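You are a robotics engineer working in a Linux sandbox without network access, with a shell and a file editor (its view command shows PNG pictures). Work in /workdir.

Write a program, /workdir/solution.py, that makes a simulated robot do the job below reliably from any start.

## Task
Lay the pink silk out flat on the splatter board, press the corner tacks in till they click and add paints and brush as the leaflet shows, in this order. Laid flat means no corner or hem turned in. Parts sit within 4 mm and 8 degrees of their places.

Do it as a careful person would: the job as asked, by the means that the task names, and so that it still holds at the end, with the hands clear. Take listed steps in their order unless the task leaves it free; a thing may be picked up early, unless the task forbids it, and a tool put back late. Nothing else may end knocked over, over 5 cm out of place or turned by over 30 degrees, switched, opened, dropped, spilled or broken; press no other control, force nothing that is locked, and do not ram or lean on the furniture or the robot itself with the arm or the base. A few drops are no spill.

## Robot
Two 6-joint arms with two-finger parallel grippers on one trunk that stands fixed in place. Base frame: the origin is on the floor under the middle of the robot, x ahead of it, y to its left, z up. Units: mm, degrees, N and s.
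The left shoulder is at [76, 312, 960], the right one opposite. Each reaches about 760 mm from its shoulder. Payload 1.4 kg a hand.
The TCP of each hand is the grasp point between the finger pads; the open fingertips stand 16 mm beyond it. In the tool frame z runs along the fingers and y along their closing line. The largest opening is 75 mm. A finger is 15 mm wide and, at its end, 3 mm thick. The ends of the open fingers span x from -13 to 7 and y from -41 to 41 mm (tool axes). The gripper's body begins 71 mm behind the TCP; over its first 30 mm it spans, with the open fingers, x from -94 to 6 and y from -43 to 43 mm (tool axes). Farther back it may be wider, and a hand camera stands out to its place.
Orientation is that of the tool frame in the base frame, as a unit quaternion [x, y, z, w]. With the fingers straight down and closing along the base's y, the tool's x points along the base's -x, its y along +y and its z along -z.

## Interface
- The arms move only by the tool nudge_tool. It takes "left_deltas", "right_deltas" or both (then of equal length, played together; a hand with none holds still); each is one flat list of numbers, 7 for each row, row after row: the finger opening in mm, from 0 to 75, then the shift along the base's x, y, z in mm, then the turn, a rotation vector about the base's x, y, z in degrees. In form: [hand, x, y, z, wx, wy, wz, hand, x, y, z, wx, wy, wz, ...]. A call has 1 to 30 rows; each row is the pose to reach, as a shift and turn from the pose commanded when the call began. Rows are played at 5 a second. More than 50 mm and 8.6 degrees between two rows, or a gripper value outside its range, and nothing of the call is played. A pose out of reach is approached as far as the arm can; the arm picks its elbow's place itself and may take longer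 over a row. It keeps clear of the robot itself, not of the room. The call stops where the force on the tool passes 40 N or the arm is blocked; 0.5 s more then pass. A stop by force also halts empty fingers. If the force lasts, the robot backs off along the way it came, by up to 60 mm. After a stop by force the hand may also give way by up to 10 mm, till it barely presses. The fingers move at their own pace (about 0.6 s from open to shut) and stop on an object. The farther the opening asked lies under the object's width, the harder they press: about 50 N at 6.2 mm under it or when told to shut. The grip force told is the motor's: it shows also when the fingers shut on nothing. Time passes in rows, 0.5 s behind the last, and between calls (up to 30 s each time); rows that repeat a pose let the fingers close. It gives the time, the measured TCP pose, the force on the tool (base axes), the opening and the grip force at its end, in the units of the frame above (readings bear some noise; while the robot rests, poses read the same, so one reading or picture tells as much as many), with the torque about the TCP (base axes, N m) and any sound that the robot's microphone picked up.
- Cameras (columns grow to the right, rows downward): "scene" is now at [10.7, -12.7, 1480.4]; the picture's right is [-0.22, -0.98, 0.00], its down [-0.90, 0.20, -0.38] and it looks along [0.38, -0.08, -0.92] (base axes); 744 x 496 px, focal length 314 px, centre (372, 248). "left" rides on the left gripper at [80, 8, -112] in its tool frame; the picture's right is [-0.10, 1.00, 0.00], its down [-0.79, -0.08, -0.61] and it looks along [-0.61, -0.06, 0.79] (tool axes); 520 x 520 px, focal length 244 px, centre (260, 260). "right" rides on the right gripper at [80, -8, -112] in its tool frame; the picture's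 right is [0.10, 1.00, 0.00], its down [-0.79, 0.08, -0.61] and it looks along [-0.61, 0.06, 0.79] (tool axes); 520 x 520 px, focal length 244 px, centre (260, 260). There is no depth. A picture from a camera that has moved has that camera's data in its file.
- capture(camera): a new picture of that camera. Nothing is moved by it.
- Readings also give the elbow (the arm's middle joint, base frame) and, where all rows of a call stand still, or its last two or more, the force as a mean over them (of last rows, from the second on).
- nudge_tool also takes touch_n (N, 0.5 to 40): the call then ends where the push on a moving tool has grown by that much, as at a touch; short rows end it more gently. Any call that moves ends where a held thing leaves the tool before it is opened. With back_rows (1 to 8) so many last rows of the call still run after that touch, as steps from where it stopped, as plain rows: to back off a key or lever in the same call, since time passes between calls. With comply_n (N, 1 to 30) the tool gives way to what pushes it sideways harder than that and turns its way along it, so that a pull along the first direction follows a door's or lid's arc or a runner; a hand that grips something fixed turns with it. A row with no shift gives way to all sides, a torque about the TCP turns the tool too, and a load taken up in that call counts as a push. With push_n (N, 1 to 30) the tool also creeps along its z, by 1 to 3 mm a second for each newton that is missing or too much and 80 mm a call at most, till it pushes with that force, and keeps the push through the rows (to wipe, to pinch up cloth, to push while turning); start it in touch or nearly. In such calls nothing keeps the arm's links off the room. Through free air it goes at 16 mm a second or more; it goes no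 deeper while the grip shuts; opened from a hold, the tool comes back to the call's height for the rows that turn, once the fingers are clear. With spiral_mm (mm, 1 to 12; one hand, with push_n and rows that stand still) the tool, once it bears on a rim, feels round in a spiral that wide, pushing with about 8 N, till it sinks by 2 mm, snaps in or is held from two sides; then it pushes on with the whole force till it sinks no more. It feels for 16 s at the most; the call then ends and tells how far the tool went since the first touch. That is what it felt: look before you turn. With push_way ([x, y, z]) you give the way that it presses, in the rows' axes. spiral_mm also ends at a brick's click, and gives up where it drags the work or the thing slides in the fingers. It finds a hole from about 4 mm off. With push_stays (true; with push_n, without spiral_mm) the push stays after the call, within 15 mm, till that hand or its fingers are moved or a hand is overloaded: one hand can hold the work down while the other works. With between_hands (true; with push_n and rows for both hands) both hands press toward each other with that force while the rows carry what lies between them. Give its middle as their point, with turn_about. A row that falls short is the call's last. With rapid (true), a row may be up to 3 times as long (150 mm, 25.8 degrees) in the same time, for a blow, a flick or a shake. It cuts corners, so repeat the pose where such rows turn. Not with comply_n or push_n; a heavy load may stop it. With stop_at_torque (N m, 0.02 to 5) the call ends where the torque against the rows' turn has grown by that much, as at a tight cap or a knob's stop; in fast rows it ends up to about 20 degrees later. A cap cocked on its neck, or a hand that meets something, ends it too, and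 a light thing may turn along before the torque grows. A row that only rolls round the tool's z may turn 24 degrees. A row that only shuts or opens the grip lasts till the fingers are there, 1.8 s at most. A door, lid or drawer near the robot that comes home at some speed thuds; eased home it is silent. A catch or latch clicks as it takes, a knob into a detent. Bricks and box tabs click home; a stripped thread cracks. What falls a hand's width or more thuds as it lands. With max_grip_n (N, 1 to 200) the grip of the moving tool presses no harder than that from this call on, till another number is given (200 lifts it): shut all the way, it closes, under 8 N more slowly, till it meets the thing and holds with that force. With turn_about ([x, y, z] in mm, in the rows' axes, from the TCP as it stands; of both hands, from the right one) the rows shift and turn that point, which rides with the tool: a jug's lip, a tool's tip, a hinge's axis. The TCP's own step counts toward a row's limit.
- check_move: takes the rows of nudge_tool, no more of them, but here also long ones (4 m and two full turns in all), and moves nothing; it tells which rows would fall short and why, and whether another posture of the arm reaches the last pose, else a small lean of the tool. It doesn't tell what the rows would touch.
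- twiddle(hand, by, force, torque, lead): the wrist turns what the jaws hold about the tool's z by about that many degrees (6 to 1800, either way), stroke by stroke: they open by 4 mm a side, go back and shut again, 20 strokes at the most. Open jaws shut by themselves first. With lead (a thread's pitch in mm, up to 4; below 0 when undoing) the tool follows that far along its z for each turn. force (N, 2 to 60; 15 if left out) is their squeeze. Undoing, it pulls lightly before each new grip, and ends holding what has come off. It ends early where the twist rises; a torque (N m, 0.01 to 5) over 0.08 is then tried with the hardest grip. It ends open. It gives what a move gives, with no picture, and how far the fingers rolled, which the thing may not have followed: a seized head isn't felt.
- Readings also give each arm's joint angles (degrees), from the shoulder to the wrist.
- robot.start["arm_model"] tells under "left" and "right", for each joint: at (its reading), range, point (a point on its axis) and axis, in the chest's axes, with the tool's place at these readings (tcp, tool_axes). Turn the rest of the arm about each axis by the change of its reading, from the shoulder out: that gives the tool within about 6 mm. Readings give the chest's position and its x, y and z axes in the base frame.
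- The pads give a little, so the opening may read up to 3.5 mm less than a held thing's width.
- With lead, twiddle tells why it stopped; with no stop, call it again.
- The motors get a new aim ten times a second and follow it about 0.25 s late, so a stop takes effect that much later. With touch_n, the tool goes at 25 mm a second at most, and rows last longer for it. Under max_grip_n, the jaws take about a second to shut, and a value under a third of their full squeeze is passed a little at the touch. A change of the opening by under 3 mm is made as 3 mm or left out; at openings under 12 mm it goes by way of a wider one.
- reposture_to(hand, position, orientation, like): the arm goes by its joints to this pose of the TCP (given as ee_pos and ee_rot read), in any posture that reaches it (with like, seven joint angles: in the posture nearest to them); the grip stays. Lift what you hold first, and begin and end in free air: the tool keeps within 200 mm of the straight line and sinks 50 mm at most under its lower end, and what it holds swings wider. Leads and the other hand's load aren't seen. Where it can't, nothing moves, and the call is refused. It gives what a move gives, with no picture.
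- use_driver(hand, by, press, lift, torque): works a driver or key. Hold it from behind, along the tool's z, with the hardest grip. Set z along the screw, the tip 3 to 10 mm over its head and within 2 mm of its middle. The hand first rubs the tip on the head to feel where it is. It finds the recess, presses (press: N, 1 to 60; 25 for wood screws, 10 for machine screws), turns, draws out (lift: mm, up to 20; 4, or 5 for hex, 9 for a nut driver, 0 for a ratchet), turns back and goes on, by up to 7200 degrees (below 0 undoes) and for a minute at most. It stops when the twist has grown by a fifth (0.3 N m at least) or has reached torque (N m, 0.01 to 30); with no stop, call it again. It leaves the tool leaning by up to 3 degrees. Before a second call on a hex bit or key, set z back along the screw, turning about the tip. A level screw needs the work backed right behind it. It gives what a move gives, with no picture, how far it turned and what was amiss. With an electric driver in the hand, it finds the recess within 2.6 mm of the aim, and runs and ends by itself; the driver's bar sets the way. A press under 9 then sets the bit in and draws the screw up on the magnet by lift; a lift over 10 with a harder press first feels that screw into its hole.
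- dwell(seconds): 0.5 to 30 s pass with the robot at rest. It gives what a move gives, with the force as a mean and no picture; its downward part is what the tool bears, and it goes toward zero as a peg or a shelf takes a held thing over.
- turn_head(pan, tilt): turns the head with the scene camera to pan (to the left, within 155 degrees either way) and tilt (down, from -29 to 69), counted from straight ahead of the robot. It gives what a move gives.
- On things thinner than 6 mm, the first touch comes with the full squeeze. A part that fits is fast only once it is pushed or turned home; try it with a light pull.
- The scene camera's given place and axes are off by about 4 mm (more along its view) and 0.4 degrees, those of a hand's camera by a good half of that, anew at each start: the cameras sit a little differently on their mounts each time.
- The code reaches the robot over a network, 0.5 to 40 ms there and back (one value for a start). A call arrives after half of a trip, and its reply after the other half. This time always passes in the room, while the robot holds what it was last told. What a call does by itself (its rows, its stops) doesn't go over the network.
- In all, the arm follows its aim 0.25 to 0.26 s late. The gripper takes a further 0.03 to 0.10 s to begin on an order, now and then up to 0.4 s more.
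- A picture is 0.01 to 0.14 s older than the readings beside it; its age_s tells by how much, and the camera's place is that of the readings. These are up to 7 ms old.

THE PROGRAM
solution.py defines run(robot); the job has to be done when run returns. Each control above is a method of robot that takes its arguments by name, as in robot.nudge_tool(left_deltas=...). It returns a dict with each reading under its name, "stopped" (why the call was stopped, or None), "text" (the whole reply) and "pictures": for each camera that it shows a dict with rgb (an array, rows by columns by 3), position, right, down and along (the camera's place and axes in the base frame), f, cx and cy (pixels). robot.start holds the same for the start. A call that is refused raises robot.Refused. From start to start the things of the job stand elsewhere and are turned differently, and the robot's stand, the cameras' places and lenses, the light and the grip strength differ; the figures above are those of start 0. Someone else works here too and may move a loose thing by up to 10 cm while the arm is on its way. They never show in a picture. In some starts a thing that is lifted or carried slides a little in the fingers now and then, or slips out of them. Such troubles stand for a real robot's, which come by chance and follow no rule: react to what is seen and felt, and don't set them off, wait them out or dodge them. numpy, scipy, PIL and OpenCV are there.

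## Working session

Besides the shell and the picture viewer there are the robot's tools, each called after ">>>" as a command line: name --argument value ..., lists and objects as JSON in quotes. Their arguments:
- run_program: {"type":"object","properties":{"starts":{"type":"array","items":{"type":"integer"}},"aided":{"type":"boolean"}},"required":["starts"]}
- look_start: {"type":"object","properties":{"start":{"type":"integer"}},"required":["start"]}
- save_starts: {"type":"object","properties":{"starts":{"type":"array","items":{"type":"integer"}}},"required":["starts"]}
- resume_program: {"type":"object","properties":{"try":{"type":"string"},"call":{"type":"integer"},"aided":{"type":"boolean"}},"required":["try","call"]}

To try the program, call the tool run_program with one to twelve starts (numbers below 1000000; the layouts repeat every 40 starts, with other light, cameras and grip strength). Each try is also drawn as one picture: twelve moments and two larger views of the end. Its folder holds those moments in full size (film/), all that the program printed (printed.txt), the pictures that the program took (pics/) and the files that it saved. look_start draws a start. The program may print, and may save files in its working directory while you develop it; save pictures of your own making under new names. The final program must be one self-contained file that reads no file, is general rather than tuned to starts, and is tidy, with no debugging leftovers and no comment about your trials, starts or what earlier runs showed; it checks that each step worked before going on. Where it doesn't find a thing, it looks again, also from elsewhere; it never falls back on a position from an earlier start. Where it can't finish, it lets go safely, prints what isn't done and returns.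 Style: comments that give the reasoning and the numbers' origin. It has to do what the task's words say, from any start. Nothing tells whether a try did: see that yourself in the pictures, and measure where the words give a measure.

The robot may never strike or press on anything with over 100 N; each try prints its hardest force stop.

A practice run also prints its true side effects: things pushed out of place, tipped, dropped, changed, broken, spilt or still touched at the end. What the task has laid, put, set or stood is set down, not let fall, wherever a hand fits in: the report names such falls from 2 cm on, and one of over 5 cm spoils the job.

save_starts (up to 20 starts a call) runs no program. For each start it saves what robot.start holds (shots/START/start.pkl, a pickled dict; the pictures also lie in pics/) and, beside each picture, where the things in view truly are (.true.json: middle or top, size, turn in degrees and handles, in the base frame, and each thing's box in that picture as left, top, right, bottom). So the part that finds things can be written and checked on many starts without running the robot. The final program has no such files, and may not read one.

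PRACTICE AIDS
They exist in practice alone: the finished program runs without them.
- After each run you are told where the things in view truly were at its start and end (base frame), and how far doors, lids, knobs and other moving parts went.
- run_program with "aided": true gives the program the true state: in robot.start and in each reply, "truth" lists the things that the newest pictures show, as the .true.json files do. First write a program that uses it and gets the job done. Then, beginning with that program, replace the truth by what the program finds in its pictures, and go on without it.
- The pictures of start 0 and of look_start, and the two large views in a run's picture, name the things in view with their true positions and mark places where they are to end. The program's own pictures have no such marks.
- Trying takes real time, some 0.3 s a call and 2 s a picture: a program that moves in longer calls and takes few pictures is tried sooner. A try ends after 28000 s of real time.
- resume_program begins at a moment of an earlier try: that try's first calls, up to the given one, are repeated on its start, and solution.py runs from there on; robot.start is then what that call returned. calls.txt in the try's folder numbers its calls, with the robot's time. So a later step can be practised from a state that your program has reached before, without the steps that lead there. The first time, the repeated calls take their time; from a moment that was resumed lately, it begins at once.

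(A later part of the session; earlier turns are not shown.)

```bash
cd /workdir; grep -v found runs/039*/out.txt | cut -c1-170
```

```text
[191 314s] examined 2 <tack [-111.2  317.3    4.7] tilt 0@80 q0.87 err [-0.2 -0.7  0.7] t0> [-0.3  0.1  0.5]
[191 314s] plan 4.82 right 35.0 [-131.   95.    9.] [0. 0. 1.]
[198 330s] before pick <tack [-109.7  320.     4.5] tilt 0@24 q0.91 err [1.3 2.  0.5] t0> [ 1.4  2.8 -0.1]
[202 333s] before pick <tack [-109.6  320.4    4.3] tilt 0@47 q1.00 err [1.4 2.4 0.3] t0> [ 0.1  0.3 -0.2]
[207 337s] hold block [-96. 375.  -2.] 19.61 59.0 [-27.7  13.7   4.8]
[213 347s] gripped 15.3 [ 1.1 -1.  -2.1] <tack [-109.6  320.4    4.3] tilt 0@47 q99.00 err [1.4 2.4 0.3] t0>
[214 351s] rise 1.6 [-3.3 -4.8 -8.1] <tack [-109.5  322.1    6. ] tilt 1@-30 q0.00 err [1.5 5.1 1. ] t0>
[215 355s] rise 2.8 [ 1.  -0.7 -8.9] <tack [-108.9  321.5    7.2] tilt 0@-24 q0.00 err [1.1 5.5 1.2] t0>
[216 359s] rise 2.87 [-0.2 -1.4 -8.5] <tack [-108.8  321.     7.2] tilt 0@-17 q0.00 err [0.2 5.  1.2] t0>
[217 363s] rise 2.88 [ 0.8  0.1 -6.9] <tack [-109.   320.8    7.2] tilt 0@-1 q0.00 err [0.  5.8 2.2] t0>
[218 367s] rise 3.43 [-1.1 -3.  -7.5] <tack [-108.4  319.9    7.8] tilt 0@-22 q0.00 err [-0.4  4.9  1.8] t1>
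[219 371s] rise 3.65 [-1.2 -2.  -8.2] <tack [-108.1  319.6    8. ] tilt 0@-11 q0.00 err [-0.1  5.6  1. ] t1>
[220 375s] rise 4.55 [-0.5 -1.7 -8.1] <tack [-108.3  319.7    8.9] tilt 0@-39 q0.00 err [-1.3  5.7  0.9] t1>
[221 379s] rise 4.42 [-0.2 -2.  -7.3] <tack [-108.2  319.3    8.8] tilt 0@40 q0.00 err [-1.2  6.3  1.8] t1>
[222 383s] rise 5.2 [-1.3 -3.4 -7.3] <tack [-107.8  319.3    9.5] tilt 0@69 q0.00 err [-1.8  6.3  1.5] t1>
[223 387s] rise 4.82 [-0.  -1.6 -7.6] <tack [-107.5  318.7    9.1] tilt 0@69 q0.00 err [-1.5  6.7  1.1] t1>
[224 391s] rise 5.13 [-1.7 -5.4 -9.2] <tack [-107.5  318.6    9.5] tilt 0@81 q0.00 err [-1.5  6.6  1.5] t1>
[225 394s] rise 6.61 [-1.9 -5.6 -7.4] <tack [-107.   318.3   10.9] tilt 0@74 q0.00 err [-2.   6.3  1.9] t1>
[226 398s] rise 6.43 [-0.1 -2.1 -7.3] <tack [-106.8  317.8   10.7] tilt 0@90 q0.00 err [-1.8  6.8  1.7] t1>
[227 402s] rise 6.53 [-0.7 -2.9 -7.6] <tack [-106.4  317.5   10.8] tilt 0@92 q0.00 err [-1.4  6.5  1.8] t1>
[228 406s] rise 6.25 [-0.6 -3.4 -6.9] <tack [-106.1  317.    10.6] tilt 0@85 q0.00 err [-1.1  6.   1.6] t1>
[237 421s] TROUBLE the tack sticks in its block
[269 477s] seated <tack [131. -95.   9.] tilt 0@0 q0.00 err [ 239. -395.   -2.] t9>
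[269 477s] seated <tack [131. -95.   9.] tilt 0@0 q0.00 err [ 239. -395.   -2.] t9>
[269 477s] seat checked tack 2 False
[274 508s] examined 2 <tack [-107.6  299.8   10.7] tilt 8@14 q1.00 err [ 0.4 -0.2 -0.3] t9> [-0.4 -0.3  0.4]
[274 508s] plan 6.66 right 55.0 [-131.   95.    9.] [0. 0. 1.]
[279 522s] before pick <tack [-107.7  299.6   11. ] tilt 8@6 q0.97 err [ 0.3 -0.4 -0. ] t9> [-0.1  0.2  0.2]
[282 524s] before pick <tack [-108.7  299.1   11.1] tilt 9@10 q0.82 err [-0.7 -0.9  0.1] t9> [-1.2 -0.7  0.2]
[287 528s] hold block [-133.1  334.4   -2. ] 21.32 50.0 [-24.5  16.2  11.9]
[293 538s] gripped 15.3 [-2.7 -4.1 -4.6] <tack [-108.7  299.1   11.1] tilt 9@10 q99.00 err [-1.7 -0.9  0.1] t10>
[294 542s] rise 1.08 [-0.5 -1.7 -5.6] <tack [-107.5  298.9   12.2] tilt 9@11 q0.00 err [-0.5 -1.1  1.2] t10>
[295 546s] rise 1.28 [-1.  -1.8 -4.7] <tack [-107.9  299.1   12.4] tilt 9@11 q0.00 err [-0.9 -0.9  1.4] t10>
[296 550s] rise 1.62 [ 0.7  0.5 -4.8] <tack [-108.7  299.3   12.7] tilt 9@12 q0.00 err [-1.7 -0.7  0.7] t9>
[297 554s] rise 1.94 [-0.2 -0.1 -6.2] <tack [-108.6  299.3   13. ] tilt 9@12 q0.00 err [-1.6 -0.7  1. ] t9>
[298 557s] rise 2.48 [-2.  -2.7 -4.6] <tack [-108.7  299.1   13.6] tilt 9@11 q0.00 err [-1.7 -0.9  1.6] t8>
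[299 561s] rise 2.81 [-1.2 -2.  -4.1] <tack [-108.7  299.2   13.9] tilt 9@12 q0.00 err [-1.7 -0.8  1.9] t8>
[300 565s] rise 3.02 [-0.1 -0.5 -4.9] <tack [-108.4  298.9   14.1] tilt 9@11 q0.00 err [-2.4 -1.1  1.1] t8>
[301 569s] rise 3.25 [ 0.1 -0.6 -6.9] <tack [-107.9  298.7   14.3] tilt 9@12 q0.00 err [-1.9 -1.3  1.3] t7>
[302 573s] rise 3.51 [-1.3 -1.  -7.2] <tack [-108.2  298.6   14.6] tilt 9@12 q0.00 err [-2.2 -1.4  1.6] t7>
[303 577s] rise 3.62 [-0.5 -1.4 -7.8] <tack [-107.9  298.9   14.7] tilt 9@11 q0.00 err [-1.9 -1.1  1.7] t7>
[304 581s] rise 3.67 [-1.7 -2.  -7.4] <tack [-107.7  298.8   14.8] tilt 9@11 q0.00 err [-1.7 -1.2  0.8] t7>
[305 585s] rise 3.78 [-1.9 -1.1 -7.3] <tack [-107.9  298.8   14.9] tilt 9@12 q0.00 err [-1.9 -1.2  0.9] t7>
[306 589s] rise 4.22 [-1.  -1.7 -7.1] <tack [-108.   299.1   15.3] tilt 9@11 q0.00 err [-2.  -0.9  1.3] t7>
[307 593s] rise 4.73 [-0.3  0.4 -9.1] <tack [-107.8  299.1   15.8] tilt 9@10 q0.00 err [-1.8 -0.9  1.8] t6>
[308 597s] rise 4.96 [ 1.   0.1 -6.5] <tack [-107.9  299.    16. ] tilt 9@11 q0.00 err [-1.9 -1.   1. ] t6>
[317 611s] TROUBLE the tack sticks in its block
[349 668s] seated <tack [131. -95.   9.] tilt 0@0 q0.00 err [ 236. -393.   -6.] t15>
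[349 668s] seated <tack [131. -95.   9.] tilt 0@0 q0.00 err [ 236. -393.   -6.] t15>
[349 668s] seat checked tack 2 False
[354 696s] examined 2 <tack [-104.3  297.8   14.5] tilt 14@32 q0.99 err [ 0.7 -0.2 -0.5] t15> [ 0.3 -0.  -0.6]
[354 696s] plan 14.43 right 55.0 [-131.   95.    9.] [0. 0. 1.]
[359 710s] before pick <tack [-104.7  297.9   15.1] tilt 14@28 q0.92 err [ 0.3 -0.1  0.1] t15> [-0.3  0.4  0.6]
[364 713s] before pick <tack [-105.2  297.4   15.4] tilt 14@27 q0.97 err [-0.2 -0.6  0.4] t15> [-0.7 -0.5  0.3]
[366 715s] hold block [-130.8  336.9   -2. ] 24.97 59.0 [-32.7  17.4  16.5]
[372 725s] gripped 15.6 [0.2 1.1 0.4] <tack [-105.2  297.4   15.4] tilt 14@27 q99.00 err [-0.2 -0.6  0.4] t15>
[373 729s] rise 49.19 [-2.4 -2.1 -1. ] <tack [-89.8 327.   64.7] tilt 9@-4 q0.00 err [ 0.2 -1.  -0.3] t10>
[385 749s] held <tack [-130.8   96.1   61.3] tilt 3@58 q0.98 err [ 0.2  0.1 -0.7] t2> 15.6 2
[388 750s] held <tack [-131.8   92.4   29.1] tilt 1@29 q0.92 err [ 0.2 -0.6 -0.9] t0> 15.6 2
[398 760s] down [-0.7 -0.7 -1.1] [-0.7  0.2  1.8] <tack [-131.7   94.2    7.9] tilt 0@38 q0.00 err [-0.7 -0.8 -1.1] t1>
  [401] None heard: snap
[401 763s] pressed 15 [-1.8 -3.2 15.3] True <tack [-133.4   93.7    3.1] tilt 0@-36 q0.00 err [-2.4 -1.3 -4.9] t1>
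[407 767s] seated <tack [-130.9   95.     7.3] tilt 2@-115 q0.88 err [ 0.1  0.  -0.7] t0>
```

```bash
cd /workdir; wc -l dev/src/*.py; cat dev/src/70_assembly.py
```

```text
   196 dev/src/10_geometry.py
   296 dev/src/20_board.py
   283 dev/src/30_parts.py
    89 dev/src/35_silk_sight.py
   344 dev/src/40_arm.py
   281 dev/src/50_room.py
   110 dev/src/55_robot.py
   173 dev/src/60_silk.py
   357 dev/src/70_assembly.py
    21 dev/src/80_job.py
  2150 total
# ------------------------------------------------- tacks, paints and brush

# Places that between them show the table beside the wooden strip, and others for the rest of the work area.
SURVEY = ((-130, 290), (-120, 450), (30, 450), (180, 370), (40, 300))
WIDER_SURVEY = ((-100, 140), (80, 120), (80, -90), (-80, -90))
# Newtons on a tack, step by step, so that it gets no more than it needs. Push fits take up to about 25,
# and the joints' friction swallows up to 10 more.
PRESSES = (8, 12, 15, 18, 21, 24, 27, 30, 33, 36)
# Newtons on the tack block and on a tack that is wedged in it. Half of the first would tip the block.
HOLD_DOWN, PULL = 24.0, 8.0
# Twice round a circle of 1 mm radius, from its middle and back there.
STIRRING = heading(np.arange(0, 721, 45)) * np.minimum(np.hanning(17) * 3, 1)[:, None]
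# A part that has slid in the fingers may read this much off its width, as a tack's neck is thinner than its head.
SLID = 7.0
# So many goes at one seat are enough to try both hands and several grasps.
ROUNDS = 8
# Within each step of the leaflet, the far seats come first, so that no hand has to reach over what is done.
GOALS = ([Part(TACK, "teal", HOLES[k] - SEAT_DEPTH[TACK] * UP) for k in ((1, -1), (-1, -1), (1, 1), (-1, 1))] +
         [Part(POT, colour, well - SEAT_DEPTH[POT] * UP) for colour, well in reversed(WELLS.items())] +
         [Part(BRUSH, "white", HOLDER - SEAT_DEPTH[BRUSH] * UP)])


def without_ring(goal, view):
    """A pot's ring has its colour and might pass for its outline."""
    view = copy(view)
    view.free = view.free.copy()
    if goal.shape is POT:
        view.hide(WELLS[goal.colour] + RING * heading(np.arange(0, 360, 15)), 1)
    return view


def is_seated(goal, views):
    """Whether the views show the part in its seat, within the task's 4 mm and 8 degrees."""
    # From straight above, nothing of a pot shows outside its ring; with the ring in sight, the fit has to be better.
    for least, shown in ((PLAIN, [without_ring(goal, view) for view in views]), (0.6, views)):
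        seen = goal.fit(shown, 3, 4, (5, 3, 2))
        log("seated", seen)
        if seen.quality > least and norm(seen.centre - goal.centre) < 4 and angle_between(seen.axis, UP) < 8:
            return True
    return False


class Assembly:
    """Finding the small parts and putting them in their seats."""

    def __init__(self, robot):
        self.robot, self.room = robot, robot.room
        self.surveys = 0
        self.taken = None  # the part that was last picked up, as it lay, and the axes of the hand that took it

    def survey(self):
        """Look over the table and note all loose parts. Later surveys look from other sides, and on the board too."""
        robot, room = self.robot, self.room
        twist = (0, 30, -30)[self.surveys % 3]
        for arm in robot.arms:
            robot.park(arm)
        views = [robot.overview()]
        for aim in WIDER_SURVEY if self.surveys else ():
            views += robot.look_at(robot.right, vec(*aim, 0), 280, twist, 10, twist)
        robot.park(robot.right)
        for aim in SURVEY:
            views += robot.look_at(robot.left, vec(*aim, TABLE), 260, twist, 5, twist)
        room.chart(views)
        known = room.loose + room.placed
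        for goal in room.placed + self.missing()[:1] if self.surveys else ():
            if goal not in room.placed or not is_seated(goal, views):
                views += self.check_seat(goal)
        self.surveys += 1
        kinds = [(TACK, "teal"), (BRUSH, "white")] + [(POT, colour) for colour in WELLS]
        found = [part for shape, colour in kinds for part in self.loose_parts(views, shape, colour)]
        # What does not show at all may still be where it was, so the arms keep clear of that place.
        names = [part.name for part in found]
        room.loose = found + [copy(part) for part in known if part.name not in names and not self.is_placed(part)]
        for part in found:
            log("found", part)
            if part.shape is BRUSH:
                room.note_rest(part)

    def close_views(self, part):
        """Views from two sides, by the nearer hand."""
        robot = self.robot
        arm = self.room.nearer(part)
        robot.park(self.room.other(arm))
        return [view for side in (-40, 40) for view in robot.look_at(arm, part.centre, 230, side, 10)]

    def check_seat(self, goal):
        """Settle from close by whether a seat has its part. Gives the views."""
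        views, placed = self.close_views(goal), self.room.placed
        seated = is_seated(goal, views)
        if goal in placed and views and not seated:
            placed.remove(goal)
            self.room.loose.append(goal)
        # No picture tells whether a tack has clicked.
        elif goal not in placed and seated and goal.shape is not TACK:
            placed.append(goal)
        log("seat checked", goal.name, len(views), seated)
        return views

    def is_placed(self, part):
        # Seen from one side only, a seated tack may be put 30 mm off along the line of sight.
        return any(norm(part.centre - done.centre) < (36 if part.name == done.name else 25)
                   for done in self.room.placed)

    def loose_parts(self, views, shape, colour):
        return [part for part in find_parts(views, shape, colour) if not self.is_placed(part)] if views else []

    def examine(self, part):
        """Look at a loose part closely and bring its place up to date."""
        views = self.close_views(part)
        seen = min(self.loose_parts(views, part.shape, part.colour), default=None,
                   key=lambda other: norm(other.centre - part.centre))
        log("examined", len(views), seen, seen and seen.centre - part.centre)
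        others = [other for other in self.room.loose if other is not part and other.name == part.name]
        if not seen or any(norm(seen.centre - other.centre) < 30 for other in others):
            raise Trouble(f"the {part.name} is no longer where it was")
        if seen.shape is POT and seen.axis[2] < 0.25:
            seen = max(seen, seen.at(2 * seen.centre - seen.foot, -seen.axis), key=lambda pot: pot.seam(views))
        part.foot, part.axis = seen.foot, seen.axis

    def check_grip(self, arm, held, slack=SLID):
        # The pads give, so the opening reads about 1.5 mm under the part's width.
        if arm.width < 3 or abs(arm.width + 1.5 - held.girth) > slack:
            raise Trouble(f"the {held.name} is not properly in the fingers")

    def pick(self, arm, part, held):
        robot, room = self.robot, self.room
        robot.park(room.other(arm))
        p, R = self.pose_for(arm, held, part)
        arm.opening = held.girth + GAPE
        robot.travel(arm, arm.joints(p + HOVER * away(R), R))
        # Two looks on the way down: the part may have been moved, and the last millimetre counts.
        for height, within in ((HOVER, 3), (22, 1)):
            arm.settle(p + height * away(R), R, within)
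            view = robot.look(arm)
            if view.sees(np.vstack(part.pieces)).mean() < 0.2:
                continue  # the robot's plate is in the way; the grip will tell
            seen = part.fit([view], (8, 8, 1), 2)
            log("before pick", seen, seen.foot - part.foot)
            if seen.quality < PLAIN - 0.1:  # so close and aslant, glints take more of the silhouette
                raise Trouble(f"the {part.name} is no longer where it was")
            part.foot, part.axis = seen.foot, seen.axis
            p, R = nearest_hold(held, part, R)
        arm.move(p, R, step=8)
        arm.settle(p, R, 1)
        if part.stuck:
            # It comes free with a jerk, which a hard grip would pass on to the arm.
            arm.grip(0, most=3)
            raise Trouble(f"the {part.name} is stuck in the table")
        wedged = room.is_wedged(part) and self.hold_block(room.other(arm), part)
        arm.grip(0)
        log("gripped", arm.width, arm.pose()[0] - p, part)
        self.check_grip(arm, held, 4.0)
        room.loose.remove(part)
        arm.held, self.taken = part.seen_from(*arm.pose()), (part, R)
        if wedged:
            self.work_loose(arm)
        else:
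            # Straight up until a pin is out of its hole, or the brush out of its notches.
            arm.move(p + 16 * UP, R, step=6)
        arm.move(p + HOVER * away(R), R, step=15)
        self.check_grip(arm, arm.held)

    def hold_block(self, arm, part):
        """The light block would come up with a tack that sticks in it. True if this hand now holds it down."""
        (block,) = self.room.block
        spots = block.centre + grid(*[np.linspace(-0.75, 0.75, 7)] * 2, [1]) * block.half @ block.axes.T
        # Held between the tack and its own middle, the block does not tip.
        for spot in sorted(spots, key=lambda spot: norm(spot - (block.centre + part.foot) / 2)):
            cost, R = self.room.handiest(arm, [spot], alone=False)
            if cost < 5 * REGRIP:
                log("hold block", spot, cost, angle_between(R[:, 2], -UP), (part.foot - block.centre) @ block.axes)
                self.robot.press_on(arm, spot, R, 0, HOLD_DOWN)
                return True
        return False

    def work_loose(self, arm):
        """Stir the held tack under a pull till the block lets it go, and take the other hand off that."""
        robot, (p, R), rise = self.robot, arm.pose(), 0.0
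        arm.touching = True
        # The head creeps in the fingers as the pin does in the wood, so after 14 mm it is gripped anew.
        for _ in range(15):
            arm.push = PULL * UP
            arm.follow(arm.joints(p + rise * UP + 2.5 * STIRRING, R))
            rise = arm.pose()[0][2] - p[2]
            log("rise", rise, arm.force, arm.held.moved(*arm.pose()))
            if rise > 14:
                break
        robot.ease(arm)
        robot.lift(self.room.other(arm))
        robot.park(self.room.other(arm))
        arm.touching = False
        # Once the pin is out, the soft arm springs up by 25 mm or more.
        if rise < 25:
            self.release(arm)
            raise Trouble("the tack sticks in its block")

    def pose_for(self, arm, held, place):
        cost, p, R = self.room.best_pose(arm, held, place, ignore=place, ask=True)
        if cost == np.inf:
            raise Trouble(f"the {arm.name} hand has no room to handle the {held.name}")
        return p, R

    def sight_held(self, arm, goal, watcher):
        """Measure how the part sits in the fingers. Its own hand's camera can't tell depth; the watcher's can."""
        self.check_grip(arm, arm.held)
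        views = [without_ring(goal, self.robot.look(hand)) for hand in (arm, watcher) if hand]
        seen = arm.held.moved(*arm.pose()).fit_in_hand(views)
        log("held", seen, arm.width, len(views))
        if seen.quality > PLAIN:
            arm.held = seen.seen_from(*arm.pose())

    def lower(self, arm, goal, depth):
        """Let the part down into a seat of this depth. False if it is held up on the way."""
        p, R = nearest_hold(arm.held, goal, arm.pose()[1])
        for height in (7, 3):
            arm.move(p + (depth + height) * UP, R, step=3)
        arm.settle(vec(*p[:2], arm.pose()[0][2] - 0.5), R, 1.5)
        arm.touching = True
        # The arm gives about 1 mm to the newton, so stages of 8 mm press on a rim only lightly.
        for height in np.linspace(depth, 0, int(depth / 8) + 2)[1:]:
            arm.push = -2 * UP
            arm.follow(arm.line(p + height * UP, R, step=3))  # a stop at the touch is no mishap
            for radius in (2, 3.5, 0):
                lag = arm.pose()[0][2] - p[2] - height
                if lag < 3:
                    break
                if not radius:
                    return False
                # Friction can hold it on the seat's bevel; stirring lets it slide in.
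                log("stir", height, lag, arm.held.moved(*arm.pose()))
                arm.push = -4 * UP
                arm.follow(arm.joints(p + (height + lag - 3) * UP + radius * STIRRING, R))
                arm.follow(arm.line(p + height * UP, R, step=3))
        log("down", arm.pose()[0] - p, arm.force, arm.held.moved(*arm.pose()))
        return True

    def place(self, arm, goal):
        """Carry the held part to a seat or stopover and set it down, still holding it. Gives the hand that watches."""
        robot, room = self.robot, self.room
        mouth = HOLDER[2] if norm((goal.foot - HOLDER)[:2]) < 5 else ground(goal.foot)
        depth = max(mouth - goal.foot[2], 0)
        above = goal.at(goal.foot + depth * UP, goal.axis)
        p, R = nearest_hold(arm.held, above, self.pose_for(arm, arm.held, goal)[1])
        robot.travel(arm, arm.joints(p + (HOVER - depth) * UP, R))
        self.check_grip(arm, arm.held)
        watcher = room.other(arm)
        if not robot.look_at(watcher, above.foot + 25 * UP, 240, 0, 45):
            watcher = None
        self.sight_held(arm, goal, watcher)
        for _ in range(4):
            p, R = nearest_hold(arm.held, above, R)
            arm.move(p + 12 * UP, R, step=10)
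            arm.touching = False
            self.sight_held(arm, goal, watcher)
            p, R = nearest_hold(arm.held, above, R)
            arm.move(p + 5 * UP, R, step=4)
            arm.settle(p + 2 * UP, R)
            if self.lower(arm, goal, depth):
                self.check_grip(arm, arm.held)
                return watcher
            arm.push = 0 * UP
        arm.move(p + 12 * UP, R, step=10)
        raise Trouble(f"the {goal.name} does not go into its seat")

    def press_home(self, arm, clicks):
        """Press the held tack, harder and harder, until more than so many clicks have been heard."""
        (x, y, _), R = arm.pose()
        for force in PRESSES:
            arm.push = -force * UP
            whole = arm.follow(np.tile(arm.joints(vec(x, y, arm.pose()[0][2] - 1), R), (3, 1)))
            if arm.link.clicks > clicks or not whole:
                break
        log("pressed", force, arm.force, arm.link.clicks > clicks, arm.held.moved(*arm.pose()))

    def release(self, arm):
        self.robot.ease(arm)
        p, R = arm.pose()
        arm.grip(arm.held.girth + GAPE)
        # The fingers slip off a standing brush sideways, and off anything else upward.
        out = -R[:, 2] if arm.held.shape is BRUSH else away(R)
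        arm.held = None
        arm.move(p + 25 * out, R, step=10)
        arm.touching = False
        arm.move(p + HOVER * out, R)

    def bring(self, goal):
        """One go at getting such a part into its seat, by way of stopovers if need be."""
        robot, room = self.robot, self.room
        parts = [part for part in room.loose if part.name == goal.name]
        if not parts:
            raise Trouble(f"no loose {goal.name} is to be seen")
        # One that lies on the seat has to be used, or it would be in the way.
        parts = [part for part in parts if norm(part.centre - goal.centre) < 45] or parts
        part = parts[0] if len(parts) == 1 else min(parts, key=lambda one: room.plan(one, goal)[0] - 10 * one.quality)
        for _ in range(4):
            self.examine(part)
            cost, arm, held, place = room.plan(part, goal)
            log("plan", cost, arm.name, atan2(-held.axis[0], -held.axis[2]), place.centre, place.axis)
            if cost == np.inf:
                break
            room.tried.append((arm, held, part.centre))
            self.pick(arm, part, held)
            clicks = robot.link.clicks
            watcher = self.place(arm, place)
            if place is goal and goal.shape is TACK:
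                self.press_home(arm, clicks)
            self.release(arm)
            part = place.at(place.foot, place.axis)
            room.loose.append(part)
            if place is goal:
                home = goal.shape is not TACK or robot.link.clicks > clicks
                if not home or not is_seated(goal, [robot.look(hand) for hand in (arm, watcher) if hand]):
                    raise Trouble(f"the {goal.name} is not home in its seat")
                room.loose.remove(part)
                return
        raise Trouble(f"no hand can take the {goal.name} to its place")

    def recover(self):
        """Put back what a hand still holds where it was taken, and get the hands clear."""
        robot = self.robot
        for arm in robot.arms:
            if arm.held and arm.width > 3:
                p, R = nearest_hold(arm.held, *self.taken)
                if norm(arm.pose()[0] - p) > HOVER + 5:
                    robot.lift(arm)
                    robot.park(self.room.other(arm))
                    robot.travel(arm, arm.joints(p + HOVER * away(R), R))
                arm.move(p + 16 * UP, R, step=15)
                arm.follow(arm.line(p + UP, R, step=4))
                self.release(arm)
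            arm.held = None
        robot.withdraw()

    def missing(self):
        return [goal for goal in GOALS if goal not in self.room.placed]

    def assemble(self, laying):
        """Seat the parts in turn. A last survey has to show that they and the silk are all still in place."""
        rounds, last = [], Trouble("a part does not stay in its seat")
        while rounds.count(len(self.missing())) < ROUNDS:
            rounds.append(len(self.missing()))
            try:
                self.recover()
                self.survey()
                laying.keep()
                if not self.missing():
                    return
                for goal in self.missing():
                    self.bring(goal)
                    self.room.placed.append(goal)
            except Trouble as trouble:
                log("TROUBLE", trouble)
                last = trouble
        self.recover()
        raise last
```

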